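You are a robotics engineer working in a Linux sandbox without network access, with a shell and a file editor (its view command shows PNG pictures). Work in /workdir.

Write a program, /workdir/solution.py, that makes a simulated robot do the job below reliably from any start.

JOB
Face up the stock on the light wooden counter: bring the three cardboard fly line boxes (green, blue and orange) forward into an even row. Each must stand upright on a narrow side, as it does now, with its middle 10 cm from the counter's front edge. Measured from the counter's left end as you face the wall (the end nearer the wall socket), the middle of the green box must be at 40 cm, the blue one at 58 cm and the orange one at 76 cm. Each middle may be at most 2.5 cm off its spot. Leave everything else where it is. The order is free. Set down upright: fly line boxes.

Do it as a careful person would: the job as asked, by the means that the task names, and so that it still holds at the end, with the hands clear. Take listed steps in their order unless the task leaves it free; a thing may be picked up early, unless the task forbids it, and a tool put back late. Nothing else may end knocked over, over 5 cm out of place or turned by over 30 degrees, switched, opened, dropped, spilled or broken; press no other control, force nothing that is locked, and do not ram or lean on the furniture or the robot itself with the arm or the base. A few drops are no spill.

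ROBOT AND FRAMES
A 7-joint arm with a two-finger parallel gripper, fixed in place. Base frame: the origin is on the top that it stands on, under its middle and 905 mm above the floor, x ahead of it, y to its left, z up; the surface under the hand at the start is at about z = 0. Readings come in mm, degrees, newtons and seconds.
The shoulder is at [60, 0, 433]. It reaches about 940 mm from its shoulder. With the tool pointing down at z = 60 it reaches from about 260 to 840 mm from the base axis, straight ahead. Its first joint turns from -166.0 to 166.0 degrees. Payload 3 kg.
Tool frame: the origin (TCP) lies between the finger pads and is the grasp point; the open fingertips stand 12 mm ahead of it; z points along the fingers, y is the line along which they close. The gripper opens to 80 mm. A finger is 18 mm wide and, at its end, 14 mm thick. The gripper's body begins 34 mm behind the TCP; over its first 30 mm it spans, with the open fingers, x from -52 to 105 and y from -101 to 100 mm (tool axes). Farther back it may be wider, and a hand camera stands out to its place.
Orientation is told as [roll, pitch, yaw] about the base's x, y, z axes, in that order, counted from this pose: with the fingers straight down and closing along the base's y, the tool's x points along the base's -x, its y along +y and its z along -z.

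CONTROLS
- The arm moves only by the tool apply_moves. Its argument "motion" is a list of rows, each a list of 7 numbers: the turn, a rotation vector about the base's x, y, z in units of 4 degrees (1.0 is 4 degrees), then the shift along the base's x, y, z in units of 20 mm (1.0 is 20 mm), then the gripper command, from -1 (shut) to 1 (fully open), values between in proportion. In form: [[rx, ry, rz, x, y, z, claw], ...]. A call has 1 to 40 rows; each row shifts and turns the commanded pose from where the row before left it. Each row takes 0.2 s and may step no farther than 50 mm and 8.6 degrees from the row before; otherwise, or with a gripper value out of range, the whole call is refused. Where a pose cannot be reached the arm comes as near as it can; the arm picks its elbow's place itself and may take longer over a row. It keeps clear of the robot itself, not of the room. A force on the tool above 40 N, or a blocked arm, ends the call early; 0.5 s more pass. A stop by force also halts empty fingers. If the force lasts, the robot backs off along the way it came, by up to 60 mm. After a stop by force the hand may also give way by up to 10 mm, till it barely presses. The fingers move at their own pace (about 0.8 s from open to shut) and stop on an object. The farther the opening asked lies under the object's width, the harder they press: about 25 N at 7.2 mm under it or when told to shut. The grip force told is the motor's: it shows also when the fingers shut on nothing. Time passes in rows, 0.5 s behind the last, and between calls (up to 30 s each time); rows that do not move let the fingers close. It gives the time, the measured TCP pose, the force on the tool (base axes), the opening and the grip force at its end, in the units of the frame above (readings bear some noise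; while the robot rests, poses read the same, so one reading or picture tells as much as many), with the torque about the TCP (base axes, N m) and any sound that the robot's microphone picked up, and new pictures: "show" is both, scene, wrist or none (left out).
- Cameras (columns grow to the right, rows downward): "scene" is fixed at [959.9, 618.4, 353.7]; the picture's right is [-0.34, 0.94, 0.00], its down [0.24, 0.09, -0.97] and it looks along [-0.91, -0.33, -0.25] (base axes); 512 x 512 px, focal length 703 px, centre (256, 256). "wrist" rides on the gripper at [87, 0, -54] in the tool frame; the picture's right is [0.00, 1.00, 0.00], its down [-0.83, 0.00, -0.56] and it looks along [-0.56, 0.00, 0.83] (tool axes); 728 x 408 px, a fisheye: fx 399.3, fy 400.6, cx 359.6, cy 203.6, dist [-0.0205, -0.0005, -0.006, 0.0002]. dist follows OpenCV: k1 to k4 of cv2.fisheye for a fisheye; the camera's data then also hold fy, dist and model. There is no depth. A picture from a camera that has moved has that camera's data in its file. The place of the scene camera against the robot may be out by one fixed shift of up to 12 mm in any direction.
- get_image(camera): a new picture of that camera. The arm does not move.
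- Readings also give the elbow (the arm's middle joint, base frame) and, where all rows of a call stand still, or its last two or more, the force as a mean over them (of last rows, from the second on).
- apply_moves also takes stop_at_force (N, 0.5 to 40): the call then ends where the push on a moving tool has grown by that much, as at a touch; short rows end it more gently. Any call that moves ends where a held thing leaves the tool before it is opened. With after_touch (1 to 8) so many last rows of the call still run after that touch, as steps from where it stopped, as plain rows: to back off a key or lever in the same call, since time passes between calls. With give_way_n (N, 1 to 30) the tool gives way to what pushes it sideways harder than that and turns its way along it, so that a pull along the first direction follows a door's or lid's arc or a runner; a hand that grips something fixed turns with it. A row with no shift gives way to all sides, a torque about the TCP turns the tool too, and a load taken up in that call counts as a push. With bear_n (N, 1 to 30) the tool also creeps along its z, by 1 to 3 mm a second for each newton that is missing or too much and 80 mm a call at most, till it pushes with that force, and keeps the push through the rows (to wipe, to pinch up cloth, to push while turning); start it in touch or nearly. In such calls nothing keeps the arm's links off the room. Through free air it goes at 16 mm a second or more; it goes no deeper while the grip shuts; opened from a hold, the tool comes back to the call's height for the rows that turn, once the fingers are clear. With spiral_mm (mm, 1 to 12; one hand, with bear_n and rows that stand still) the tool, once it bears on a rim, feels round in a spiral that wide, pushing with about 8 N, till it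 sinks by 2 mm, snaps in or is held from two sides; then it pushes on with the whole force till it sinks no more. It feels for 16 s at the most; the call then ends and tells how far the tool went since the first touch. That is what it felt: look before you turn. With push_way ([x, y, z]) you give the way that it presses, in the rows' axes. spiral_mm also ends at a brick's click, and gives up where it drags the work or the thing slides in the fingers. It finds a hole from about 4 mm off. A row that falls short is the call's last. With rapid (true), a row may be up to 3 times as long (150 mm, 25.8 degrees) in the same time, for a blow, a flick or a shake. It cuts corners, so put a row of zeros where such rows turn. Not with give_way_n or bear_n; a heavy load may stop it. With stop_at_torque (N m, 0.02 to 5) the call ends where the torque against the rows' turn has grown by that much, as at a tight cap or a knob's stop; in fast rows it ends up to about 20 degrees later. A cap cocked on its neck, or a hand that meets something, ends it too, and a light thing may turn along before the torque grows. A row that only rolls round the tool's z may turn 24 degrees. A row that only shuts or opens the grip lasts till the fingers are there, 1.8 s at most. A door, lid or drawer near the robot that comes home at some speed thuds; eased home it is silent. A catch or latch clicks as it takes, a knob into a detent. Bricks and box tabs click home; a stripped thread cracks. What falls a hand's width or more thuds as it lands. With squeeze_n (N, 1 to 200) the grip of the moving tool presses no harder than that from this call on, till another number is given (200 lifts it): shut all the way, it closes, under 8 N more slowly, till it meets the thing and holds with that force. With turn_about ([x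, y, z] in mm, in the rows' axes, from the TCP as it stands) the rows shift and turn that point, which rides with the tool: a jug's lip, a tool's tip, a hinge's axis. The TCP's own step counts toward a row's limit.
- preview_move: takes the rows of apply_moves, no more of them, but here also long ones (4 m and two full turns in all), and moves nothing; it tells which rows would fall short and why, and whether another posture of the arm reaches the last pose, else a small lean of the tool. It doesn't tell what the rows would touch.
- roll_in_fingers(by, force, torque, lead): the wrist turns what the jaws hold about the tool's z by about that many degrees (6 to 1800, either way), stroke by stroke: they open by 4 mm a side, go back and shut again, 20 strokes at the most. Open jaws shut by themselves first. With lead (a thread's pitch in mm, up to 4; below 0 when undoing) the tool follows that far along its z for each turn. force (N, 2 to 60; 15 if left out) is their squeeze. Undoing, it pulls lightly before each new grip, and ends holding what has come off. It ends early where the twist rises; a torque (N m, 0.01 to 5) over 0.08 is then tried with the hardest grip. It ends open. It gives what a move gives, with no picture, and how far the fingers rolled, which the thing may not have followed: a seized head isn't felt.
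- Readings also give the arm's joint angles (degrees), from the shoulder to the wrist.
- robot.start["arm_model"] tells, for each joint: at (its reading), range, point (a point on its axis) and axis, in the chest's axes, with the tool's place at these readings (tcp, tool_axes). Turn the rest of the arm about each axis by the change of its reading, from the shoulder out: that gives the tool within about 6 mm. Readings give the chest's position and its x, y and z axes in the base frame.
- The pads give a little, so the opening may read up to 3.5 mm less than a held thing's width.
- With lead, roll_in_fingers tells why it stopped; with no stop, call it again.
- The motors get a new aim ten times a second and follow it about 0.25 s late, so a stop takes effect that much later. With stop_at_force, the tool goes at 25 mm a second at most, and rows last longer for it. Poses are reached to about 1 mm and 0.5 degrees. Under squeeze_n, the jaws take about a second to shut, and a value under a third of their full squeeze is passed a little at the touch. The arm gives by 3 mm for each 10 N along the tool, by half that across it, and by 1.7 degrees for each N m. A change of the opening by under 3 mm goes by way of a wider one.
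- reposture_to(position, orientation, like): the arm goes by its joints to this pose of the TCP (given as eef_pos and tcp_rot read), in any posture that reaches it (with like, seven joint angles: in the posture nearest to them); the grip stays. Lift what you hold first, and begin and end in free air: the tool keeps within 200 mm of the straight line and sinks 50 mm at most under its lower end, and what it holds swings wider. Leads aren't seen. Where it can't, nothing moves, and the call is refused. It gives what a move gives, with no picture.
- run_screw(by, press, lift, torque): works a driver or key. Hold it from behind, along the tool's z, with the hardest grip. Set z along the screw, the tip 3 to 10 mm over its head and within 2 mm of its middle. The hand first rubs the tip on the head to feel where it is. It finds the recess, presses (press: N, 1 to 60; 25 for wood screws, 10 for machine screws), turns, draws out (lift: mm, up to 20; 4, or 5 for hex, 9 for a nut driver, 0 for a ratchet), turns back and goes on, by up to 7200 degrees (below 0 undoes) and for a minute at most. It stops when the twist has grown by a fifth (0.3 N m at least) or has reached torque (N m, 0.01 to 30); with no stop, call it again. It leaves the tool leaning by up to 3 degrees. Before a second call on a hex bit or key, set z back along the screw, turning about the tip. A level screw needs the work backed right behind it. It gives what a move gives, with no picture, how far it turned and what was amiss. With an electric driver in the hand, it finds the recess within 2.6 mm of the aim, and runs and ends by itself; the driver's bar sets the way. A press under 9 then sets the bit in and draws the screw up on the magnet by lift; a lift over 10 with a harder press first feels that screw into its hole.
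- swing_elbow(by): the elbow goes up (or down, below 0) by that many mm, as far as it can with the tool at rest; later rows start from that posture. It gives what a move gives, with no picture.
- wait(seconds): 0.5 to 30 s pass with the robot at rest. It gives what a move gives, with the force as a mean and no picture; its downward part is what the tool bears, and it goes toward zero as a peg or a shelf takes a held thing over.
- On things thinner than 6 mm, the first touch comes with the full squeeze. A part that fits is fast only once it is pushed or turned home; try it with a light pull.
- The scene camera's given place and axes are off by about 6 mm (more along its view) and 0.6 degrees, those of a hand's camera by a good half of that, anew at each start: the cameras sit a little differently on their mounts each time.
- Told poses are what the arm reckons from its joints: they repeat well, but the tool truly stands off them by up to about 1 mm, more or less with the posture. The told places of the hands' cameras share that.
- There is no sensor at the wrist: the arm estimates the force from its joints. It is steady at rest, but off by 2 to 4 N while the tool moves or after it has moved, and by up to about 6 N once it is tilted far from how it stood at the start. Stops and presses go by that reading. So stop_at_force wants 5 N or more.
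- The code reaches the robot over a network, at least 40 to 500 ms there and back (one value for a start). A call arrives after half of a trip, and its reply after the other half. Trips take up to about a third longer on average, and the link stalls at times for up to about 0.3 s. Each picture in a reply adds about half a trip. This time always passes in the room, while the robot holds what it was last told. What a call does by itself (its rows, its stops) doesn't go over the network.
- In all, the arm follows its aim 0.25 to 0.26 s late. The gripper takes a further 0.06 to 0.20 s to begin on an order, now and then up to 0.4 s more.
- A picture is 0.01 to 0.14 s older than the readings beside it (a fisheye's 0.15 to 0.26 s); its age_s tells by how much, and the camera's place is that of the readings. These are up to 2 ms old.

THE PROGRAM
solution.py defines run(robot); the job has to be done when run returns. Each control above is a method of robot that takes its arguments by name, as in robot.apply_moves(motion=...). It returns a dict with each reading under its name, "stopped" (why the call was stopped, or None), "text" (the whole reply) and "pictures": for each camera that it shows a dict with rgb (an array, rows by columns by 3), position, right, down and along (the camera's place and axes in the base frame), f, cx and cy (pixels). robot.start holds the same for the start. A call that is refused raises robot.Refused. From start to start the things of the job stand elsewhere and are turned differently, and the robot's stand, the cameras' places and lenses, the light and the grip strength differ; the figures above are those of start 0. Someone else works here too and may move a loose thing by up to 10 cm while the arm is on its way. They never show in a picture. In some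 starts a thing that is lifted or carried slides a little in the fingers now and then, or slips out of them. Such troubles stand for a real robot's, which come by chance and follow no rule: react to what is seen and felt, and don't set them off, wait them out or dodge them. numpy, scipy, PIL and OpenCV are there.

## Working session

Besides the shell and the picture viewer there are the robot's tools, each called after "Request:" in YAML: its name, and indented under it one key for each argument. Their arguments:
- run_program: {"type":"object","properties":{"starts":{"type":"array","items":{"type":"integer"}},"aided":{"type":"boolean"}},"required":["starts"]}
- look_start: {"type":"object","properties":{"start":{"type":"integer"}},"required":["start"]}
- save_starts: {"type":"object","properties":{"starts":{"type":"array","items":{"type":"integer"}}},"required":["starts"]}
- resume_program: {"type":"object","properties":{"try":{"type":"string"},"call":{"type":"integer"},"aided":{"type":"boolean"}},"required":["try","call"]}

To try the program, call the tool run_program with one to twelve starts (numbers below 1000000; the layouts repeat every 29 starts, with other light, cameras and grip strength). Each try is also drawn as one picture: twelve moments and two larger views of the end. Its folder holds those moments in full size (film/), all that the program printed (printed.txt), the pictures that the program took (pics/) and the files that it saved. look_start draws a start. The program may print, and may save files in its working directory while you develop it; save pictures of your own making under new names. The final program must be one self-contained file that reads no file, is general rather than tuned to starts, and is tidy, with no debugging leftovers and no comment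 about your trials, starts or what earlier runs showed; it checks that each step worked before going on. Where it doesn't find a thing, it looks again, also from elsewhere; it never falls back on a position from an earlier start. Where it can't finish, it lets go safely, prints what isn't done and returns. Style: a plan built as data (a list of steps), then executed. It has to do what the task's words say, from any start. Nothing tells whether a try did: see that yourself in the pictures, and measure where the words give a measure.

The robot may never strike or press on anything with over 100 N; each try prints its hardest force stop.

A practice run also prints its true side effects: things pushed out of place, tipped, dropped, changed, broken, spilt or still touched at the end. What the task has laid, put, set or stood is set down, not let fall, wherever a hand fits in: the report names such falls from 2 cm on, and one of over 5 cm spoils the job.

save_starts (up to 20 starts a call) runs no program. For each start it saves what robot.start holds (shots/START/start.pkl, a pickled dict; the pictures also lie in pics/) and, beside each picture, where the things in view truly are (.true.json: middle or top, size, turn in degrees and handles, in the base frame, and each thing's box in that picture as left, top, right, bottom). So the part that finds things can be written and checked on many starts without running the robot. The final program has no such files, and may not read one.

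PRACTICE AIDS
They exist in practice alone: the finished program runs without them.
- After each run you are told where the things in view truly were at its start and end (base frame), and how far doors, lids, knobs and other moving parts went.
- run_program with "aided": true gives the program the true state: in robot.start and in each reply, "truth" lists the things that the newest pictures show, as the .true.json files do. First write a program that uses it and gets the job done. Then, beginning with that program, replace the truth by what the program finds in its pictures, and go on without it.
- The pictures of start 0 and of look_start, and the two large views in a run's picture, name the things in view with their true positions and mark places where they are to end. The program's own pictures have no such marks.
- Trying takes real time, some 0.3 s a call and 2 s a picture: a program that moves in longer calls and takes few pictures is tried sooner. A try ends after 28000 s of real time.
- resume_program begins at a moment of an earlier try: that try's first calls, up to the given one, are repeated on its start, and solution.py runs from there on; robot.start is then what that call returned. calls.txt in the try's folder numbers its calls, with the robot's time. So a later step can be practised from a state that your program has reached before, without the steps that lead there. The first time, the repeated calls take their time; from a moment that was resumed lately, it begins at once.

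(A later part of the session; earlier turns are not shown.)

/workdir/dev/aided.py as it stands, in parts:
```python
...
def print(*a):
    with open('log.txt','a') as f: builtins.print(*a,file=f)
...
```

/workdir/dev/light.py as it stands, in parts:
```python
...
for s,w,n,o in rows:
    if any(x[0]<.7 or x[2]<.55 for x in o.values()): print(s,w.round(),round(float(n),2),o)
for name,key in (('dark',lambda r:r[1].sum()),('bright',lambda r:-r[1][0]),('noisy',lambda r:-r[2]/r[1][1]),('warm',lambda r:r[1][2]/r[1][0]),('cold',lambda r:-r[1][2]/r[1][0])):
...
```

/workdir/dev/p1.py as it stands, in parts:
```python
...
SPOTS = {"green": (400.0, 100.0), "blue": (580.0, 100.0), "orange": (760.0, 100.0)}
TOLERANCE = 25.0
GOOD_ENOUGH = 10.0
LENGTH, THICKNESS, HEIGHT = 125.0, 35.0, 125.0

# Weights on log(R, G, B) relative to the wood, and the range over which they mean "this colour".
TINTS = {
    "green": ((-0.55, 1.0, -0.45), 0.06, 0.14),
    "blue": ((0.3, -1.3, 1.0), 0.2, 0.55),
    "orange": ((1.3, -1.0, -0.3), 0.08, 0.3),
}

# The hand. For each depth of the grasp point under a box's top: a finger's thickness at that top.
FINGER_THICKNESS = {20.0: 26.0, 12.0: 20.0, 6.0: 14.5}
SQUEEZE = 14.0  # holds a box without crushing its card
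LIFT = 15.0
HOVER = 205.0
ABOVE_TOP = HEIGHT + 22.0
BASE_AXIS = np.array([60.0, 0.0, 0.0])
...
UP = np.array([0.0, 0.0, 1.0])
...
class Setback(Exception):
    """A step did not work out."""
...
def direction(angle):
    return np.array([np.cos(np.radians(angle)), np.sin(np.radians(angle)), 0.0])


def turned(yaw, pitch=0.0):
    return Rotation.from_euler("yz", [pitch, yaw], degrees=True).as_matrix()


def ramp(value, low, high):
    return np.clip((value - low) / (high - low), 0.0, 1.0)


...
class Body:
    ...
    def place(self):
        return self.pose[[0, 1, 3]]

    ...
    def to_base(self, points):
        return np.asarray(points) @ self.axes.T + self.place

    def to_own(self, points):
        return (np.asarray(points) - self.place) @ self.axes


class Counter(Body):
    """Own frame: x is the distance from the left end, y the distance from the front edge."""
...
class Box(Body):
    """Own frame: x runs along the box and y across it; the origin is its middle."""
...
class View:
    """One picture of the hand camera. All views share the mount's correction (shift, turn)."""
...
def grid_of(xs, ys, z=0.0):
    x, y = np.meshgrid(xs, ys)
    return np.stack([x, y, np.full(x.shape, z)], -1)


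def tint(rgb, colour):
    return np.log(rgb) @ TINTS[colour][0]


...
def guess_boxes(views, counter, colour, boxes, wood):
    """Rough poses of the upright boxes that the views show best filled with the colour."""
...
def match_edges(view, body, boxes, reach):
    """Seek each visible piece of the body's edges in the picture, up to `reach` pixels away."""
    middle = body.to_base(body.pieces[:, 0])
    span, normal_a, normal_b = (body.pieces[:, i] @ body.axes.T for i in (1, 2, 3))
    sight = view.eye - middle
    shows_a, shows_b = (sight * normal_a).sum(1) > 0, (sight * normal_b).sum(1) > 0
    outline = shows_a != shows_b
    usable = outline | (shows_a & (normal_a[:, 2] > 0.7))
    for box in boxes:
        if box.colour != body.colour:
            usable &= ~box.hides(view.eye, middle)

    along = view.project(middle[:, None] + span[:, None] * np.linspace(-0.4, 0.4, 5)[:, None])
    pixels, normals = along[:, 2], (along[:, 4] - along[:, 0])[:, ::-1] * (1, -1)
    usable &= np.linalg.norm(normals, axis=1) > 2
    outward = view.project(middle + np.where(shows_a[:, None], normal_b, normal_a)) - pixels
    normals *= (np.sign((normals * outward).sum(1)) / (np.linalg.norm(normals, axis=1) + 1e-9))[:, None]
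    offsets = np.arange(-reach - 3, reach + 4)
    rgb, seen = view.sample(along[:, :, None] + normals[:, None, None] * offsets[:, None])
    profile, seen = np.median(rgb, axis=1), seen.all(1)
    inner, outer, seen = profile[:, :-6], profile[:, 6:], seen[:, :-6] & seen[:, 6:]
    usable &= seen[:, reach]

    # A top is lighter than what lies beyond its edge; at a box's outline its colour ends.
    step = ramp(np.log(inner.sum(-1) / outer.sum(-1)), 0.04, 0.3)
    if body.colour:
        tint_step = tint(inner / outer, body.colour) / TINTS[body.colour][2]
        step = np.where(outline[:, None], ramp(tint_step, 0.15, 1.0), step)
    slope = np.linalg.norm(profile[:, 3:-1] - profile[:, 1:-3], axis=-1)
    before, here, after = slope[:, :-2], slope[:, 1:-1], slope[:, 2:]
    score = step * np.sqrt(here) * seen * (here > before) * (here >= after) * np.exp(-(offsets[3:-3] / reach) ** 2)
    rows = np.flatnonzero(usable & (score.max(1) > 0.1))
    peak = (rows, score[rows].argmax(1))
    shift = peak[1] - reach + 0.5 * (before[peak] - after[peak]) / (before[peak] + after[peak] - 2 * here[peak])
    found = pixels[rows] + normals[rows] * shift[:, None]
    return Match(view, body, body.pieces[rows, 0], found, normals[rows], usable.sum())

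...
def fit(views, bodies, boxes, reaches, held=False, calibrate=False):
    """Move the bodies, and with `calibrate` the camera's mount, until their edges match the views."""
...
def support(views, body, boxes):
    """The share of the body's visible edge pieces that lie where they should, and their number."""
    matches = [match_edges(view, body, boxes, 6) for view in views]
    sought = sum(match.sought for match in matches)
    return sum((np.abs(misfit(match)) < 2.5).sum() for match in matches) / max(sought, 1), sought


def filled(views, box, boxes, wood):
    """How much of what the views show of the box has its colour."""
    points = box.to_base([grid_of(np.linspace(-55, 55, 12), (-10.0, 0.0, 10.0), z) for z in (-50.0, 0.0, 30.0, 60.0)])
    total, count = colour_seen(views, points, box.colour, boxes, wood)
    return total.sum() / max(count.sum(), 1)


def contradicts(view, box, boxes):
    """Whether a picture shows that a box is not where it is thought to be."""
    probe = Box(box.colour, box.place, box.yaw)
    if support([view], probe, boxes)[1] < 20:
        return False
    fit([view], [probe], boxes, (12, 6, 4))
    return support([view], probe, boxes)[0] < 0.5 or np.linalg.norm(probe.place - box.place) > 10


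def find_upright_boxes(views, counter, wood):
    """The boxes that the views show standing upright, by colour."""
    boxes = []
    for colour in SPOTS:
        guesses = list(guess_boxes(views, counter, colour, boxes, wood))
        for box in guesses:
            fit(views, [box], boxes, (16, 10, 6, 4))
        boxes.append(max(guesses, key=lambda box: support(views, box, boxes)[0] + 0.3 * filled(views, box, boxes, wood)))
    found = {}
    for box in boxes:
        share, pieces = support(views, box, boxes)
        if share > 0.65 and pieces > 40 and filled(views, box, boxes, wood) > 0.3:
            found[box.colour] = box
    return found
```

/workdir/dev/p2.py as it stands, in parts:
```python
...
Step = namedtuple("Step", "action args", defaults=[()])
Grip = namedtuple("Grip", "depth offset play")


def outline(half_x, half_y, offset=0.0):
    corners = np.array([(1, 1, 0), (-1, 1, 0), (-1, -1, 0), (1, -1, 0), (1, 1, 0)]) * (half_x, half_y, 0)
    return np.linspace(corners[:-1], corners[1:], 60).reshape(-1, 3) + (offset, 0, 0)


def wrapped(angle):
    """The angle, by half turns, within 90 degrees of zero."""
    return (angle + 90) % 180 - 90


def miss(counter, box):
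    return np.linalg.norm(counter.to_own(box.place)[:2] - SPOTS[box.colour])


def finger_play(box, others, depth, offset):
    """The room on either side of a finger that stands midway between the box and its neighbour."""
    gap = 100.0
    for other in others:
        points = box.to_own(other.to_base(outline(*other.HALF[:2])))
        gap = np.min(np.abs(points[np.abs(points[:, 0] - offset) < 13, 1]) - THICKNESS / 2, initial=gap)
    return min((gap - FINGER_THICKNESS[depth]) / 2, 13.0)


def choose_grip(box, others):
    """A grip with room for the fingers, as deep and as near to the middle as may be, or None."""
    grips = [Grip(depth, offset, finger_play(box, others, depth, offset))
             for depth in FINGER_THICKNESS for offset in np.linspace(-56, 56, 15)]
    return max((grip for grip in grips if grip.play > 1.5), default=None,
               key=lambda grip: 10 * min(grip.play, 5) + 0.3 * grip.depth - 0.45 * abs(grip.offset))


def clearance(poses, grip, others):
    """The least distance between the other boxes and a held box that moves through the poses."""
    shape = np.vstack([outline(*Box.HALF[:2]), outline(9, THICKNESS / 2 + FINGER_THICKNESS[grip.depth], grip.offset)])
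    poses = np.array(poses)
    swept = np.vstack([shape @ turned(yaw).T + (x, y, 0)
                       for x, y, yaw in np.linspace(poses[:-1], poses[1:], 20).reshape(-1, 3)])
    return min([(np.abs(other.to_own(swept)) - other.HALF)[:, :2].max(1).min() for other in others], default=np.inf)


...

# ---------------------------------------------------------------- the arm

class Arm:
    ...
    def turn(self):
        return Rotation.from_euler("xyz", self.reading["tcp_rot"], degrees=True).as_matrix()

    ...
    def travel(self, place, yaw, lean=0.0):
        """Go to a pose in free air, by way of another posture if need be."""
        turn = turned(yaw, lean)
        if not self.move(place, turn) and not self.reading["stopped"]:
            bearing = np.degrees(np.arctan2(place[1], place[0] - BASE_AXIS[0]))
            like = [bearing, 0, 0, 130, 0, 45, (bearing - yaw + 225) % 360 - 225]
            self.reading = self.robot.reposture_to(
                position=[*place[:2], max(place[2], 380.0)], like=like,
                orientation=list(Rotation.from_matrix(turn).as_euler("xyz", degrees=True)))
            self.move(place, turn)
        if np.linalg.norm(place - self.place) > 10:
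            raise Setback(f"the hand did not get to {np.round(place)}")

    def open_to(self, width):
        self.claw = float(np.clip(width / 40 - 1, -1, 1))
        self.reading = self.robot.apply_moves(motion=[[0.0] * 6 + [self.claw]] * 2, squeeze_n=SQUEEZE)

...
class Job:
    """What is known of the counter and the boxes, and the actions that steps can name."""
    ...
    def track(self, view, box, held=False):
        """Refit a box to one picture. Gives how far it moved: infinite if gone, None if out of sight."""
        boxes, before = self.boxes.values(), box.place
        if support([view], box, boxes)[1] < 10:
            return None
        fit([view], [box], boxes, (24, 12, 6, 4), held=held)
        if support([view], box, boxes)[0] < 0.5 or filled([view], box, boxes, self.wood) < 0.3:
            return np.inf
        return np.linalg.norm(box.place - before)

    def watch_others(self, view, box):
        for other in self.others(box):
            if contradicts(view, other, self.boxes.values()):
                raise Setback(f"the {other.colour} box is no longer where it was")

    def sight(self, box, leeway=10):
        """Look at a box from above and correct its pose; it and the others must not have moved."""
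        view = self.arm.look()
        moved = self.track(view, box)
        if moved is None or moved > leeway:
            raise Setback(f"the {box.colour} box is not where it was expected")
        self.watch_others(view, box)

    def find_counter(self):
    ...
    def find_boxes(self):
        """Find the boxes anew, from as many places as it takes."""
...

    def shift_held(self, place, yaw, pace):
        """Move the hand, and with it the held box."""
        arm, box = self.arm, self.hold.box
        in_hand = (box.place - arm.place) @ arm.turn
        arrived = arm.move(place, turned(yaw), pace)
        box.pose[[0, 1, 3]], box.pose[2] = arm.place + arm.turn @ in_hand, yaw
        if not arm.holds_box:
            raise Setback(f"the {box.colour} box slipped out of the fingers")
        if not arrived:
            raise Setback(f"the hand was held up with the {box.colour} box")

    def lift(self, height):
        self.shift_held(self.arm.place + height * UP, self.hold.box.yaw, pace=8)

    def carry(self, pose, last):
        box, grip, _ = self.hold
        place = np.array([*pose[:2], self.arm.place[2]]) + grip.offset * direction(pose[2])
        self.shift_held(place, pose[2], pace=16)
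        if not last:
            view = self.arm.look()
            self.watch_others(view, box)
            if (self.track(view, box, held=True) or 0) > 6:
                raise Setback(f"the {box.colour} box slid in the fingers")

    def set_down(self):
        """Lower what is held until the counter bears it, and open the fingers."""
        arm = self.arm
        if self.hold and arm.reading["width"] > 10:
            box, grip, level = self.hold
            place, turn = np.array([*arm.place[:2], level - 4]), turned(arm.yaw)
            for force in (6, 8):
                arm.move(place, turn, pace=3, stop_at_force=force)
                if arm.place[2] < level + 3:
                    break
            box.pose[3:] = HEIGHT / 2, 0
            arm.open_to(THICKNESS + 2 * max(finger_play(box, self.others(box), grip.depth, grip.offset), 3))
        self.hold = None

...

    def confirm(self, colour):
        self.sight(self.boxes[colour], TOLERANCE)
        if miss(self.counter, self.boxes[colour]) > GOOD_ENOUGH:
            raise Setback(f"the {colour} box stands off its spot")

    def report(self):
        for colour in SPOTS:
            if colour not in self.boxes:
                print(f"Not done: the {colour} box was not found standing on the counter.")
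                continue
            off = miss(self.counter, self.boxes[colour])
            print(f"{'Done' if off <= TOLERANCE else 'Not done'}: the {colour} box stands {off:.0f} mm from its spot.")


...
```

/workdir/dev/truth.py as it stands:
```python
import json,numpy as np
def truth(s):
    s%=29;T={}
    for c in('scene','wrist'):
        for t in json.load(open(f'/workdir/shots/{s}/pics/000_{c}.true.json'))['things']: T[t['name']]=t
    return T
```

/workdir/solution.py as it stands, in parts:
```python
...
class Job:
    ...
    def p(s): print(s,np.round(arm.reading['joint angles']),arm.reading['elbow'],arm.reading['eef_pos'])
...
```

View /workdir/pics/vis.png

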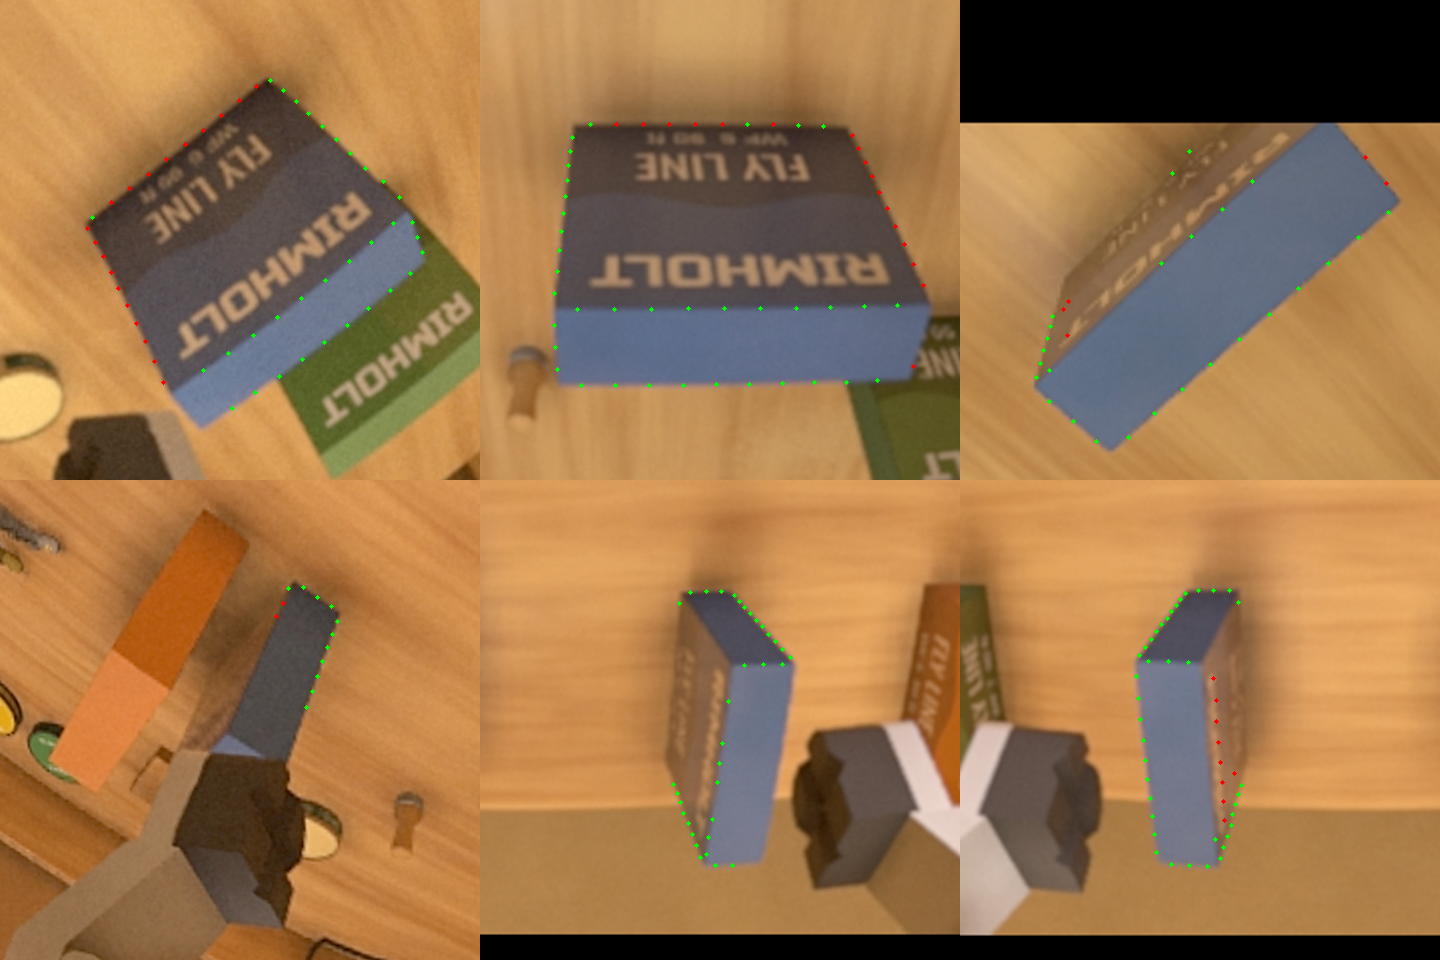

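```bash
cd /workdir && cp dev/p1.py dev/p1_old.py && cp dev/p2.py dev/p2_old.py && python3 - <<'E'
s=open('dev/p1.py').read()
s=s.replace('''    sight = view.eye - middle
    shows_a, shows_b = (sight * normal_a).sum(1) > 0, (sight * normal_b).sum(1) > 0
    outline = shows_a != shows_b
    usable = outline | (shows_a & (normal_a[:, 2] > 0.7))
''','''    sight = (view.eye - middle) / np.linalg.norm(view.eye - middle, axis=1, keepdims=True)
    facing_a, facing_b = (sight * normal_a).sum(1), (sight * normal_b).sum(1)
    on_outline, on_top = facing_a * facing_b < 0, normal_a[:, 2] > 0.7
    usable = (on_outline | on_top) & (np.maximum(facing_a, facing_b) > GRAZING)
''')
s=s.replace('''        tint_step = tint(inner / outer, body.colour) / TINTS[body.colour][2]
        step = np.where(outline[:, None], ramp(tint_step, 0.15, 1.0), step)
''','''        tint_step = ramp(tint(inner / outer, body.colour) / TINTS[body.colour][2], 0.15, 1.0)
        step = np.maximum(tint_step, step * ~on_outline[:, None])
''')
s=s.replace('''    "orange": ((1.3, -1.0, -0.3), 0.08, 0.3),
}
''','''    "orange": ((1.3, -1.0, -0.3), 0.08, 0.3),
}
GRAZING = 0.2  # a face seen at less than this sine mirrors the wood and loses its own colour
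''')
open('dev/p1.py','w').write(s)
E
cat > dev/replay.py <<'E'
import sys,glob,pickle,re,types,numpy as np
from multiprocessing import Pool
sys.path.insert(0,'dev')
from truth import truth
M=types.ModuleType('m'); exec(open(sys.argv[1]).read()+open('dev/p2.py').read(),M.__dict__)
for a in sys.argv[3:]: exec(a,M.__dict__)
def one(d):
    s=int(d.split('start')[1]); S=pickle.load(open(d+'/shots.pkl','rb')); it=iter(S); V=[]
    job=M.Job(types.SimpleNamespace(start=dict(eef_pos=[0,0,400],tcp_rot=[0,0,0])))
    job.arm.move=job.arm.travel=lambda *a,**k:True
    def look():
        sh=next(it); turn=M.Rotation.from_euler('xyz',sh['rot'],degrees=True).as_matrix()
        V.append(M.View(sh['pic'],job.arm.mount,np.array(sh['pos']),turn@M.TOOL_DOWN,sh['width'])); return V[-1]
    job.arm.look=look
    job.find_counter(); job.find_boxes(); T=truth(s); B=job.boxes; n=len(V)
    e=[np.linalg.norm(B[c].place[:2]-T[k+' fly line box']['centre'][:2]) if c in B else 99 for c,k in (('green','WF 7'),('blue','WF 6'),('orange','WF 5'))]
    su=[M.support(V,b,B.values())[0] for b in B.values()]; s2=[M.support(V[-2:],b,B.values())[0] for b in B.values()]
    cs=min(M.support([v],job.counter,[])[0] for v in V[1:3])
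    return s,n,max(e),min(su),min(s2),min(M.filled(V[-2:],b,B.values(),job.wood) for b in B.values()),cs
if __name__=='__main__':
    np.set_printoptions(suppress=True,precision=2,linewidth=150)
    with Pool(4) as p: R=np.array(p.map(one,sorted(glob.glob(sys.argv[2]))))
    if len(R)<20: print(R)
    print('mean',R.mean(0)[1:],'min',R.min(0)[1:],'max',R.max(0)[1:])
E
export OMP_NUM_THREADS=1 OPENBLAS_NUM_THREADS=1; nproc; time python3 dev/replay.py dev/p1_old.py 'runs/00[89]_*' | tail -1;  python3 dev/replay.py dev/p1.py 'runs/00[89]_*'; python3 dev/replay.py dev/p1.py 'runs/00[89]_*' GRAZING=0.3 | tail -1;  python3 dev/replay.py dev/p1.py 'runs/00[89]_*' GRAZING=0.12 | tail -1
```

```text
1
mean [5.44 2.38 0.83 0.81 0.72 0.99] min [5.   0.91 0.75 0.7  0.34 0.9 ] max [6.   4.63 0.89 0.97 0.85 1.  ]
real	0m46.807s
user	1m14.924s
sys	0m1.217s
multiprocessing.pool.RemoteTraceback: 
"""
Traceback (most recent call last):
  File "/workdir/dev/replay.py", line 15, in one
    job.find_counter(); job.find_boxes(); T=truth(s); B=job.boxes; n=len(V)
    ~~~~~~~~~~~~~~~~^^
  File "<string>", line 582, in find_counter
  File "<string>", line 308, in fit
  File "<string>", line 262, in match_edges
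NameError: name 'shows_a' is not defined
"""

The above exception was the direct cause of the following exception:

Traceback (most recent call last):
  File "/workdir/dev/replay.py", line 22, in <module>
    with Pool(4) as p: R=np.array(p.map(one,sorted(glob.glob(sys.argv[2]))))
                                  ~~~~~^^^^^^^^^^^^^^^^^^^^^^^^^^^^^^^^^^^^
NameError: name 'shows_a' is not defined
multiprocessing.pool.RemoteTraceback: 
"""
Traceback (most recent call last):
  File "/workdir/dev/replay.py", line 15, in one
    job.find_counter(); job.find_boxes(); T=truth(s); B=job.boxes; n=len(V)
    ~~~~~~~~~~~~~~~~^^
  File "<string>", line 582, in find_counter
  File "<string>", line 308, in fit
  File "<string>", line 262, in match_edges
NameError: name 'shows_a' is not defined
"""

The above exception was the direct cause of the following exception:

Traceback (most recent call last):
  File "/workdir/dev/replay.py", line 22, in <module>
    with Pool(4) as p: R=np.array(p.map(one,sorted(glob.glob(sys.argv[2]))))
                                  ~~~~~^^^^^^^^^^^^^^^^^^^^^^^^^^^^^^^^^^^^
NameError: name 'shows_a' is not defined
multiprocessing.pool.RemoteTraceback: 
"""
Traceback (most recent call last):
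  File "/workdir/dev/replay.py", line 15, in one
    job.find_counter(); job.find_boxes(); T=truth(s); B=job.boxes; n=len(V)
    ~~~~~~~~~~~~~~~~^^
  File "<string>", line 582, in find_counter
  File "<string>", line 308, in fit
  File "<string>", line 262, in match_edges
NameError: name 'shows_a' is not defined
"""

The above exception was the direct cause of the following exception:

Traceback (most recent call last):
  File "/workdir/dev/replay.py", line 22, in <module>
    with Pool(4) as p: R=np.array(p.map(one,sorted(glob.glob(sys.argv[2]))))
                                  ~~~~~^^^^^^^^^^^^^^^^^^^^^^^^^^^^^^^^^^^^
NameError: name 'shows_a' is not defined
```

```bash
cd /workdir && sed -i 's/np.where(shows_a\[:, None\], normal_b/np.where(facing_a[:, None] > 0, normal_b/' dev/p1.py && export OMP_NUM_THREADS=1 OPENBLAS_NUM_THREADS=1; python3 dev/replay.py dev/p1.py 'runs/00[89]_*' 2>&1 | tail -18; python3 dev/replay.py dev/p1.py 'runs/00[89]_*' GRAZING=0.3 2>&1| tail -1;  python3 dev/replay.py dev/p1.py 'runs/00[89]_*' GRAZING=0.12 2>&1| tail -1; python3 dev/light.py | head -8
```

```text
[[14.    5.    3.7   0.98  0.97  0.81  1.  ]
 [21.    5.    1.91  0.81  0.77  0.68  1.  ]
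 [ 3.    6.    1.64  0.95  0.94  0.8   0.92]
 [ 6.    5.    2.04  0.78  0.78  0.35  1.  ]
 [11.    6.    2.82  0.83  0.96  0.65  0.94]
 [12.    5.    3.1   0.95  0.99  0.85  1.  ]
 [13.    5.    0.83  0.9   0.8   0.72  1.  ]
 [16.    6.    1.91  0.9   0.96  0.74  1.  ]
 [17.    6.    4.54  0.84  0.82  0.58  1.  ]
 [18.    5.    1.44  0.9   0.82  0.75  1.  ]
 [20.    5.    1.53  0.91  0.83  0.76  1.  ]
 [23.    5.    2.87  0.89  0.79  0.75  1.  ]
 [24.    5.    1.99  0.97  0.96  0.76  0.94]
 [25.    5.    1.86  0.98  0.97  0.79  1.  ]
 [50.    5.    1.73  0.84  0.84  0.79  1.  ]
 [ 8.    5.    2.45  0.96  0.94  0.82  1.  ]]
mean [5.25 2.27 0.9  0.88 0.72 0.99] min [5.   0.83 0.78 0.77 0.35 0.92] max [6.   4.54 0.98 0.99 0.85 1.  ]
mean [5.12 2.18 0.93 0.91 0.72 0.99] min [5.   0.78 0.72 0.77 0.34 0.92] max [6.   3.52 0.99 0.99 0.85 1.  ]
mean [5.31 2.23 0.88 0.87 0.72 0.99] min [5.   0.88 0.77 0.76 0.35 0.92] max [6.   3.7  0.98 0.97 0.85 1.  ]
1013 [159. 102.  52.] 1.6 {'green': (0.77, 39, 0.75), 'blue': (0.63, 51, 0.79)}
1039 [162. 104.  56.] 0.84 {'green': (0.81, 26, 0.57), 'blue': (0.66, 56, 0.74)}
1047 [172. 108.  46.] 1.37 {'blue': (1.0, 25, 0.82), 'orange': (0.69, 29, 0.94)}
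dark [(1023, [105, 67, 32], 1.1), (1086, [105, 71, 34], 0.9), (1038, [110, 69, 34], 0.8), (1069, [101, 74, 40], 0.9)]
bright [(1066, [246, 161, 73], 1.0), (1040, [231, 152, 71], 1.8), (1007, [221, 136, 60], 1.3), (1025, [212, 131, 60], 0.9)]
noisy [(1012, [119, 72, 34], 1.8), (1072, [124, 84, 46], 1.8), (1054, [119, 82, 38], 1.7), (1030, [140, 80, 37], 1.6)]
warm [(1067, [123, 67, 27], 1.2), (1061, [154, 85, 35], 0.8), (1003, [168, 94, 39], 1.4), (1011, [147, 82, 35], 1.0)]
cold [(1069, [101, 74, 40], 0.9), (1044, [126, 85, 47], 1.1), (1072, [124, 84, 46], 1.8), (1028, [121, 85, 42], 0.7)]
```

```bash
cd /workdir && sed -i 's/^GRAZING = 0.2 /GRAZING = 0.27 /' dev/p1.py && python3 - <<'E'
s=open('dev/p1.py').read()
s=s.replace('''    """How much of what the views show of the box has its colour."""
    points = box.to_base([grid_of(np.linspace(-55, 55, 12), (-10.0, 0.0, 10.0), z) for z in (-50.0, 0.0, 30.0, 60.0)])
''','''    """How much of what the views show of the box's top has its colour."""
    points = box.to_base(grid_of(np.linspace(-55, 55, 23), np.linspace(-12, 12, 5), HEIGHT / 2))
''')
open('dev/p1b.py','w').write(s)
E
export OMP_NUM_THREADS=1 OPENBLAS_NUM_THREADS=1; python3 dev/replay.py dev/p1b.py 'runs/00[89]_*' 2>&1 | tail -18; sed 's/from p1 /from p1b /; s/x\[2\]<.55/x[2]<.75/' dev/light.py > /tmp/l.py; python3 /tmp/l.py | head -n -5
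```

```text
[[14.    5.    3.52  0.97  0.97  0.84  1.  ]
 [21.    5.    1.93  0.81  0.77  0.77  1.  ]
 [ 3.    5.    1.69  0.97  0.96  0.87  0.92]
 [ 6.    8.    1.99  0.78  0.88  0.66  1.  ]
 [11.    6.    2.83  0.96  0.95  0.59  0.94]
 [12.    5.    3.05  0.95  0.99  0.79  1.  ]
 [13.    5.    0.81  0.98  0.99  0.72  1.  ]
 [16.    5.    1.89  0.98  0.97  0.85  1.  ]
 [17.    6.    3.31  0.83  0.81  0.45  1.  ]
 [18.    5.    1.48  0.9   0.82  0.8   1.  ]
 [20.    5.    1.57  0.99  0.97  0.8   1.  ]
 [23.    5.    2.91  0.97  0.96  0.82  1.  ]
 [24.    5.    1.83  0.96  0.99  0.79  0.94]
 [25.    5.    1.94  0.98  0.97  0.78  1.  ]
 [50.    5.    1.71  0.84  0.84  0.84  1.  ]
 [ 8.    5.    2.47  0.96  0.93  0.82  1.  ]]
mean [5.31 2.18 0.93 0.92 0.76 0.99] min [5.   0.81 0.78 0.77 0.45 0.92] max [8.   3.52 0.99 0.99 0.87 1.  ]
1001 [160.  94.  41.] 0.96 {'green': (1.0, 24, 0.0), 'blue': (1.0, 20, 1.0)}
1004 [210. 139.  63.] 1.13 {'green': (1.0, 36, 1.0), 'blue': (1.0, 39, 1.0), 'orange': (0.95, 39, 0.73)}
1007 [221. 136.  60.] 1.35 {'green': (1.0, 21, 0.0), 'orange': (0.94, 33, 0.27)}
1013 [159. 102.  52.] 1.6 {'green': (0.77, 39, 1.0), 'blue': (0.63, 51, 1.0)}
1025 [212. 131.  60.] 0.91 {'green': (1.0, 23, 0.0)}
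1026 [208. 132.  55.] 1.74 {'orange': (1.0, 27, 0.0)}
1039 [162. 104.  56.] 0.84 {'green': (0.8, 25, 1.0), 'blue': (0.66, 56, 1.0)}
1046 [179. 104.  47.] 0.77 {'green': (1.0, 26, 0.0), 'blue': (1.0, 26, 0.0)}
1047 [172. 108.  46.] 1.37 {'blue': (1.0, 25, 0.0), 'orange': (0.69, 29, 0.87)}
1049 [180. 115.  51.] 1.19 {'green': (1.0, 20, 0.0), 'blue': (1.0, 27, 0.0), 'orange': (0.93, 28, 0.33)}
1050 [168. 113.  53.] 0.75 {'green': (1.0, 38, 1.0), 'blue': (1.0, 36, 1.0), 'orange': (0.95, 39, 0.59)}
1062 [195. 124.  56.] 0.94 {'blue': (1.0, 19, 0.0)}
1066 [246. 161.  73.] 1.04 {'green': (1.0, 45, 1.0), 'orange': (1.0, 35, 0.28)}
1073 [141.  82.  38.] 0.81 {'green': (1.0, 28, 0.0), 'blue': (1.0, 38, 1.0), 'orange': (0.79, 39, 0.99)}
1080 [196. 125.  53.] 0.81 {'green': (1.0, 24, 0.0), 'blue': (1.0, 19, 1.0)}
1082 [184. 116.  54.] 1.01 {'orange': (1.0, 25, 0.0)}
1090 [210. 127.  57.] 1.55 {'green': (1.0, 44, 1.0), 'orange': (0.9, 39, 0.52)}
1091 [183. 111.  49.] 0.95 {'green': (1.0, 20, 0.0), 'orange': (0.93, 45, 0.78)}
```

```bash
cd /workdir && rm dev/p1b.py && cat > /tmp/fp.py <<'E'
_f=find_upright_boxes
def find_upright_boxes(views,counter,wood):
    B=_f(views,counter,wood); o=[]
    for c in SPOTS:
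        best=(0,0)
        for g in guess_boxes(views,counter,c,list(B.values()),wood):
            fit(views,[g],B.values(),(16,10,6,4))
            r=(round(float(support(views,g,B.values())[0]),2),round(float(filled(views,g,B.values(),wood)),2),np.round(counter.to_own(g.place)[:2]).astype(int).tolist())
            if c not in B or np.linalg.norm(g.place-B[c].place)>6: best=max(best,r)
        o.append((c[0],c in B,best))
    print(len(views),o,flush=True)
    return B
E
export OMP_NUM_THREADS=1 OPENBLAS_NUM_THREADS=1; python3 dev/replay.py dev/p1.py 'runs/00[89]_*' "$(cat /tmp/fp.py)" 2>&1 | tail -40
```

```text
5 [('g', True, (0.47, 0.59, [376, 208])), ('b', True, (0.38, 0.48, [654, 226])), ('o', True, (0.52, 0.57, [819, 188]))]
5 [('g', True, (0.4, 0.56, [351, 188])), ('b', True, (0.36, 0.71, [483, 230])), ('o', True, (0.49, 0.59, [762, 259]))]
5 [('g', True, (0.47, 0.56, [428, 273])), ('b', True, (0.47, 0.72, [622, 253])), ('o', True, (0.28, 0.6, [80, 85]))]
5 [('g', True, (0.41, 0.81, [403, 55])), ('b', True, (0.35, 0.65, [560, 275])), ('o', True, (0.42, 0.6, [792, 271]))]
5 [('g', True, (0.42, 0.52, [381, 285])), ('b', True, (0.43, 0.48, [581, 215])), ('o', True, (0.38, 0.44, [789, 180]))]
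5 [('g', True, (0.45, 0.63, [440, 146])), ('b', True, (0.5, 0.69, [595, 285])), ('o', True, (0.51, 0.56, [709, 271]))]
5 [('g', True, (0.41, 0.59, [472, 243])), ('b', True, (0.39, 0.61, [529, 301])), ('o', True, (0.53, 0.62, [789, 184]))]
5 [('g', True, (0.42, 0.64, [390, 183])), ('b', True, (0.44, 0.64, [594, 278])), ('o', True, (0.39, 0.47, [754, 155]))]
3 [('g', True, (0.57, 0.77, [447, 56])), ('b', True, (0.38, 0.41, [604, 241])), ('o', True, (0.57, 0.51, [718, 263]))]
5 [('g', True, (0.33, 0.55, [396, 149])), ('b', False, (0.51, 0.79, [610, 292])), ('o', False, (0.49, 0.67, [678, 289]))]
5 [('g', True, (0.51, 0.7, [430, 143])), ('b', True, (0.51, 0.66, [626, 251])), ('o', True, (0.38, 0.46, [767, 278]))]
5 [('g', True, (0.37, 0.53, [387, 260])), ('b', True, (0.5, 0.78, [570, 257])), ('o', True, (0.41, 0.57, [773, 177]))]
5 [('g', True, (0.32, 0.53, [349, 198])), ('b', True, (0.39, 0.6, [571, 318])), ('o', True, (0.44, 0.64, [738, 179]))]
3 [('g', True, (0.49, 0.67, [403, 230])), ('b', True, (0.42, 0.49, [663, 242])), ('o', True, (0.48, 0.41, [642, 333]))]
5 [('g', True, (0.37, 0.66, [457, 58])), ('b', True, (0.39, 0.6, [570, 203])), ('o', True, (0.52, 0.65, [775, 264]))]
5 [('g', True, (0.39, 0.58, [389, 155])), ('b', True, (0.42, 0.7, [496, 214])), ('o', True, (0.3, 0.37, [801, 267]))]
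5 [('g', True, (0.46, 0.59, [369, 125])), ('b', True, (0.14, 0.74, [972, 86])), ('o', True, (0.55, 0.56, [808, 279]))]
5 [('g', True, (0.4, 0.56, [339, 228])), ('b', True, (0.38, 0.6, [520, 271])), ('o', True, (0.53, 0.66, [738, 190]))]
[[14.    5.    3.52  0.97  0.97  0.81  1.  ]
 [21.    5.    1.93  0.81  0.77  0.68  1.  ]
 [ 3.    5.    1.69  0.97  0.96  0.79  0.92]
 [ 6.    5.    2.11  0.73  0.74  0.34  1.  ]
 [11.    6.    2.83  0.96  0.95  0.65  0.94]
 [12.    5.    3.05  0.95  0.99  0.85  1.  ]
 [13.    5.    0.81  0.98  0.99  0.72  1.  ]
 [16.    5.    1.89  0.98  0.97  0.7   1.  ]
 [17.    6.    3.31  0.83  0.81  0.6   1.  ]
 [18.    5.    1.48  0.9   0.82  0.75  1.  ]
 [20.    5.    1.57  0.99  0.97  0.76  1.  ]
 [23.    5.    2.91  0.97  0.96  0.75  1.  ]
 [24.    5.    1.83  0.96  0.99  0.76  0.94]
 [25.    5.    1.94  0.98  0.97  0.79  1.  ]
 [50.    5.    1.71  0.84  0.84  0.79  1.  ]
 [ 8.    5.    2.47  0.96  0.93  0.82  1.  ]]
mean [5.12 2.19 0.92 0.91 0.72 0.99] min [5.   0.81 0.73 0.74 0.34 0.92] max [6.   3.52 0.99 0.99 0.85 1.  ]
```

```bash
cd /workdir && python3 - <<'E'
def sub(s,a,b):
    assert s.count(a)==1,(s.count(a),a)
    return s.replace(a,b)
s=open('dev/p1.py').read()
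i=s.index('def contradicts(')
s=s[:i]+'''def shown(views, box, boxes, wood, share):
    """Whether the views show the box in its pose, with at least that share of its edges."""
    return support(views, box, boxes)[0] > share and filled(views, box, boxes, wood) > 0.15


def contradicts(view, box, boxes):
    """Whether a picture shows that a box is not where it is thought to be."""
    probe = Box(box.colour, box.place, box.yaw)
    if support([view], probe, boxes)[1] < 20:
        return False
    fit([view], [probe], boxes, (12, 6, 4))
    return support([view], probe, boxes)[0] < 0.5 or np.linalg.norm(probe.place - box.place) > 10


def find_upright_boxes(views, counter, wood):
    """The boxes that the views show standing upright, by colour."""
    found = {}
    boxes = found.values()
    for colour in 2 * list(SPOTS):  # the second pass knows what the boxes hide of each other
        if colour not in found or not shown(views, found[colour], boxes, wood, 0.8):
            guesses = list(guess_boxes(views, counter, colour, boxes, wood))
            for box in guesses:
                fit(views, [box], boxes, (16, 10, 6, 4))
            found[colour] = max(guesses, key=lambda box: support(views, box, boxes)[0]
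                                + 0.3 * filled(views, box, boxes, wood))
    return {box.colour: box for box in boxes
            if shown(views, box, boxes, wood, 0.65) and support(views, box, boxes)[1] > 40}
'''
s=sub(s,'''GOOD_ENOUGH = 10.0
''','''GOOD_ENOUGH = 10.0
WAITING_SPOTS = [(490.0, 100.0), (670.0, 100.0), (310.0, 100.0)]  # for a box whose own spot is taken
''')
s=sub(s,'''LIFT = 15.0
''','''LIFT = 15.0
NUDGE, NUDGE_DEPTH = 45.0, 20.0
''')
s=sub(s,'''FINGER_THICKNESS = {20.0: 26.0, 12.0: 20.0, 6.0: 14.5}
''','''FINGER_THICKNESS = {20.0: 26.0, 12.0: 20.0, 6.0: 14.5}
FINGER_WIDTH = 18.0
''')
open('dev/p1.py','w').write(s)

s=open('dev/p2.py').read()
i=s.index('def outline('); j=s.index('def wrapped(')
s=s[:i]+'''def rectangle(half_x, half_y, middle=(0.0, 0.0)):
    corners = np.array([(1, 1, 0), (-1, 1, 0), (-1, -1, 0), (1, -1, 0), (1, 1, 0)]) * (half_x, half_y, 0)
    return np.linspace(corners[:-1], corners[1:], 60).reshape(-1, 3) + (*middle, 0)


FOOTPRINT = rectangle(LENGTH / 2, THICKNESS / 2)


'''+s[j:]
s=sub(s,'other.to_base(outline(*other.HALF[:2]))','other.to_base(FOOTPRINT)')
s=sub(s,'''        gap = np.min(np.abs(points[np.abs(points[:, 0] - offset) < 13, 1]) - THICKNESS / 2, initial=gap)
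''','''        beside = np.abs(points[:, 0] - offset) < FINGER_WIDTH / 2 + 4
        gap = np.min(np.abs(points[beside, 1]) - THICKNESS / 2, initial=gap)
''')
s=sub(s,'''def miss(counter, box):
    return np.linalg.norm(counter.to_own(box.place)[:2] - SPOTS[box.colour])
''','''def miss(counter, box, spot):
    return np.linalg.norm(counter.to_own(box.place)[:2] - spot)


def unplaced(counter, boxes):
    """Each box that does not stand square on its spot, together with the other boxes."""
    for box in boxes.values():
        if miss(counter, box, SPOTS[box.colour]) > GOOD_ENOUGH or abs(wrapped(counter.yaw - 90 - box.yaw)) > 10:
            yield box, [other for other in boxes.values() if other is not box]
''')
i=s.index('def clearance('); j=s.index('# ---------------------------------------------------------------- the arm')
s=s[:i]+'''def clearance(shape, poses, others):
    """The least distance between the other boxes and a shape that moves through the poses (x, y, yaw)."""
    poses = np.array(poses)
    swept = np.vstack([shape @ turned(yaw).T + (x, y, 0)
                       for x, y, yaw in np.linspace(poses[:-1], poses[1:], 20).reshape(-1, 3)])
    return min([(np.abs(other.to_own(swept)) - other.HALF)[:, :2].max(1).min() for other in others], default=np.inf)


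def is_free(shape, poses, others):
    """Whether a way keeps its distance from the other boxes, or at least gets no tighter than it begins."""
    return clearance(shape, poses, others) >= min(10, clearance(shape, poses[:1] * 2, others) - 2)


def choose_route(counter, box, grip, others, spot):
    """How high to lift the box and the poses (x, y, yaw) to carry it through, or None.

    It comes straight forward, away from the small things at the back, and then goes along the
    front, just clear of the counter. Only where no such way is free does it go over the others.
    """
    def pose(x, y, yaw):
        return np.array([*counter.to_base((x, y, 0))[:2], yaw])

    fingers = rectangle(FINGER_WIDTH / 2, THICKNESS / 2 + FINGER_THICKNESS[grip.depth], (grip.offset, 0))
    shape = np.vstack([FOOTPRINT, fingers])
    (x, y, _), (spot_x, spot_y) = counter.to_own(box.place), spot
    square = box.yaw + wrapped(counter.yaw - 90 - box.yaw)
    start, goal = pose(x, y, box.yaw), pose(spot_x, spot_y, square)
    if clearance(shape, [goal, goal], others) < 10:
        return None
    for lane, yaw in product(spot_y + np.array([0, -25, -50, 50, 140]), (square, box.yaw)):
        poses = [start]
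        for corner in (pose(x, lane, box.yaw), pose(spot_x, lane, yaw)):
            if min(np.linalg.norm(corner - poses[-1]), np.linalg.norm(corner - goal)) > 12:
                poses.append(corner)
        if is_free(shape, poses + [goal], others):
            return Route(min(LIFT, grip.depth + 3), poses[1:] + [goal])
    return Route(HEIGHT + 2 * LIFT, [goal])


def plan_carry(counter, box, others, spot):
    """The move that carries a box to a spot, or None."""
    grip = choose_grip(box, others)
    route = grip and choose_route(counter, box, grip, others, spot)
    if not route:
        return None
    *corners, goal = route.poses
    steps = [Step("approach", (box.colour,)), Step("grasp", (box.colour, grip)), Step("lift", (route.height,))]
    for corner in corners:
        steps += [Step("carry", (corner,)), Step("check_hold")]
    steps += [Step("carry", (goal,)), Step("set_down"), Step("withdraw"), Step("confirm", (box.colour, spot))]
    risk = 1000 * (route.height > LIFT) + 0.2 * abs(grip.offset) - grip.depth
    return Move(risk, steps, Box(box.colour, goal, goal[2]))


def plan_nudge(counter, box, others, way, aside):
    """The move that pushes a hemmed-in box along its length until its end can be gripped, or None."""
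    pushed = Box(box.colour, box.to_base((way * NUDGE, 0, 0)), box.yaw)
    poses, grip = [box.pose[:3], pushed.pose[:3]], choose_grip(pushed, others)
    fingers = rectangle(FINGER_WIDTH, FINGER_THICKNESS[NUDGE_DEPTH], (-way * (LENGTH / 2 + FINGER_WIDTH), aside))
    before, after = (counter.to_own(body.place)[1] for body in (box, pushed))
    if not (grip and 45 < after < max(before, 250) and is_free(FOOTPRINT, poses, others)
            and clearance(fingers, poses, others) > 1):
        return None
    steps = [Step("approach", (box.colour,)), Step("nudge", (box.colour, way, aside)), Step("withdraw")]
    return Move(abs(grip.offset) - 10 * way - min(clearance(fingers, poses, others), 5), steps, pushed)


def make_plan(counter, boxes, failures):
    """The steps that bring the boxes to their spots, the easiest first, or else that make room for this."""
    def safest(moves):
        return min(filter(None, moves), key=lambda move: move.risk + 50 * failures[move.result.colour], default=None)

    boxes, plan = dict(boxes), []
    while move := safest(plan_carry(counter, box, others, SPOTS[box.colour])
                         for box, others in unplaced(counter, boxes)):
        plan += move.steps
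        boxes[move.result.colour] = move.result
    moves = []
    for box, others in unplaced(counter, boxes):
        if not choose_grip(box, others):
            moves += [plan_nudge(counter, box, others, *how) for how in product((1, -1), (0.0, 10.0, -10.0))]
        elif min(miss(counter, box, spot) for spot in WAITING_SPOTS) > TOLERANCE:
            moves += [plan_carry(counter, box, others, spot) for spot in WAITING_SPOTS]
    move = safest(moves)
    return plan + move.steps if move else plan


'''+s[j:]
s=sub(s,'''Grip = namedtuple("Grip", "depth offset play")
''','''Grip = namedtuple("Grip", "depth offset play")
Route = namedtuple("Route", "height poses")
Move = namedtuple("Move", "risk steps result")
''')
s=sub(s,'''        turn = turned(yaw, lean)
        if not self.move''','''        turn = turned(yaw, lean)
        if abs(self.reading["joint angles"][2]) > 50:  # keep the elbow over the base, away from the stand
            self.reading = self.robot.swing_elbow(by=150)
        if not self.move''')
s=sub(s,'''        boxes, before = self.boxes.values(), box.place
        if support([view], box, boxes)[1] < 10:
            return None
        fit([view], [box], boxes, (24, 12, 6, 4), held=held)
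        if support([view], box, boxes)[0] < 0.5 or filled([view], box, boxes, self.wood) < 0.3:
            return np.inf
        return np.linalg.norm(box.place - before)
''','''        boxes, place, pose = self.boxes.values(), box.place, box.pose.copy()
        if support([view], box, boxes)[1] < 10:
            return None
        fit([view], [box], boxes, (24, 12, 6, 4), held=held)
        if not shown([view], box, boxes, self.wood, 0.5):
            box.pose[:] = pose
            return np.inf
        return np.linalg.norm(box.place - place)
''')
s=sub(s,'''        self.shift_held(self.arm.place + height * UP, self.hold.box.yaw, pace=8)
''','''        self.shift_held(self.arm.place + height * UP, self.arm.yaw, pace=8)
''')
i=s.index('    def carry('); j=s.index('    def set_down(')
s=s[:i]+'''    def carry(self, pose):
        place = np.array([*pose[:2], self.arm.place[2]]) + self.hold.grip.offset * direction(pose[2])
        self.shift_held(place, pose[2], pace=16)

    def check_hold(self):
        box, view = self.hold.box, self.arm.look()
        self.watch_others(view, box)
        if (self.track(view, box, held=True) or 0) > 6:
            raise Setback(f"the {box.colour} box slid in the fingers")

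'''+s[j:]
s=sub(s,'''    def shift_held(''','''    def nudge(self, colour, way, aside):
        """Push a box along its length with the shut fingers."""
        arm, box = self.arm, self.boxes[colour]
        low, touch = HEIGHT - NUDGE_DEPTH, -(LENGTH + FINGER_WIDTH) / 2
        arm.open_to(0)
        for advance, z in ((-8, ABOVE_TOP), (-8, low), (NUDGE, low), (NUDGE - 8, low)):
            place = box.to_base((way * (touch + advance), aside, z - HEIGHT / 2))
            if not arm.move(place, turned(box.yaw), pace=5, stop_at_force=12):
                raise Setback(f"the hand was held up while pushing the {colour} box")

    def shift_held(''')
s=sub(s,'''    def confirm(self, colour):
        self.sight(self.boxes[colour], TOLERANCE)
        if miss(self.counter, self.boxes[colour]) > GOOD_ENOUGH:''','''    def confirm(self, colour, spot):
        self.sight(self.boxes[colour], TOLERANCE)
        if miss(self.counter, self.boxes[colour], spot) > GOOD_ENOUGH:''')
s=sub(s,'''        for colour in SPOTS:
            if colour not in self.boxes:''','''        for colour, spot in SPOTS.items():
            if colour not in self.boxes:''')
s=sub(s,'off = miss(self.counter, self.boxes[colour])','off = miss(self.counter, self.boxes[colour], spot)')
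open('dev/p2.py','w').write(s)
E
export OMP_NUM_THREADS=1 OPENBLAS_NUM_THREADS=1; python3 dev/replay.py dev/p1.py 'runs/00[89]_*' 2>&1 | tail -1
cat > dev/plantest.py <<'E'
import sys,types,numpy as np,collections,time
M=types.ModuleType('m'); exec(open('dev/p1.py').read()+open('dev/p2.py').read(),M.__dict__)
rng=np.random.default_rng(int(sys.argv[1])); C=M.Counter((700,880,0),225); cnt=collections.Counter(); tmax=0
J=float(sys.argv[3]); Y=float(sys.argv[4])
for n in range(int(sys.argv[2])):
    while True:
        B={c:M.Box(c,C.to_base((x+rng.uniform(-J,J),np.clip(y+rng.uniform(-110,70),70,330),0)),135+rng.uniform(-Y,Y)*(rng.random()<.4)) for c,x,y in (('green',400,190),('blue',570,260),('orange',750,240))}
        if all(M.clearance(M.FOOTPRINT,[b.pose[:3]]*2,[o for o in B.values() if o is not b])>3 for b in B.values()): break
    B0=dict(B); tags=set()
    res={}
    pc,pn=M.plan_carry,M.plan_nudge
    for r in range(12):
        t=time.time(); plan=M.make_plan(C,B,dict.fromkeys(M.SPOTS,0)); tmax=max(tmax,time.time()-t)
        if not plan: break
        for st in plan:
            if st.action=='approach': c=st.args[0]
            if st.action=='carry': B[c]=M.Box(c,st.args[0],st.args[0][2])
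            if st.action=='nudge': B[c]=M.Box(c,B[c].to_base((st.args[1]*M.NUDGE,0,0)),B[c].yaw); tags.add('nudge')
            if st.action=='lift' and st.args[0]>20: tags.add('high')
            if st.action=='confirm' and st.args[1] in M.WAITING_SPOTS: tags.add('wait')
    if list(M.unplaced(C,B)): tags.add('STUCK')
    cnt[tuple(sorted(tags))]+=1
    if tags&{'STUCK','high'} and sum(v for k,v in cnt.items() if {'STUCK','high'}&set(k))<9: print(tags,[(np.round(C.to_own(b.place)[:2]).astype(int).tolist(),round(b.yaw-135)) for b in B0.values()])
print(cnt,round(tmax,2))
E
python3 dev/plantest.py 0 500 90 0; python3 dev/plantest.py 1 500 140 30
```

```text
mean [5.12 2.19 0.92 0.91 0.72 0.99] min [5.   0.81 0.73 0.74 0.34 0.92] max [6.   3.52 0.99 0.99 0.85 1.  ]
Counter({(): 494, ('nudge',): 6}) 0.13
{'high'} [([491, 91], 0), ([641, 211], -22), ([705, 287], -5)]
{'wait', 'high'} [([527, 149], -2), ([433, 229], 0), ([620, 159], 0)]
{'high'} [([491, 127], -11), ([457, 209], -24), ([826, 289], -22)]
{'high'} [([481, 152], 0), ([430, 235], 0), ([838, 300], 0)]
Counter({(): 488, ('nudge',): 7, ('high',): 3, ('wait',): 1, ('high', 'wait'): 1}) 0.21
```

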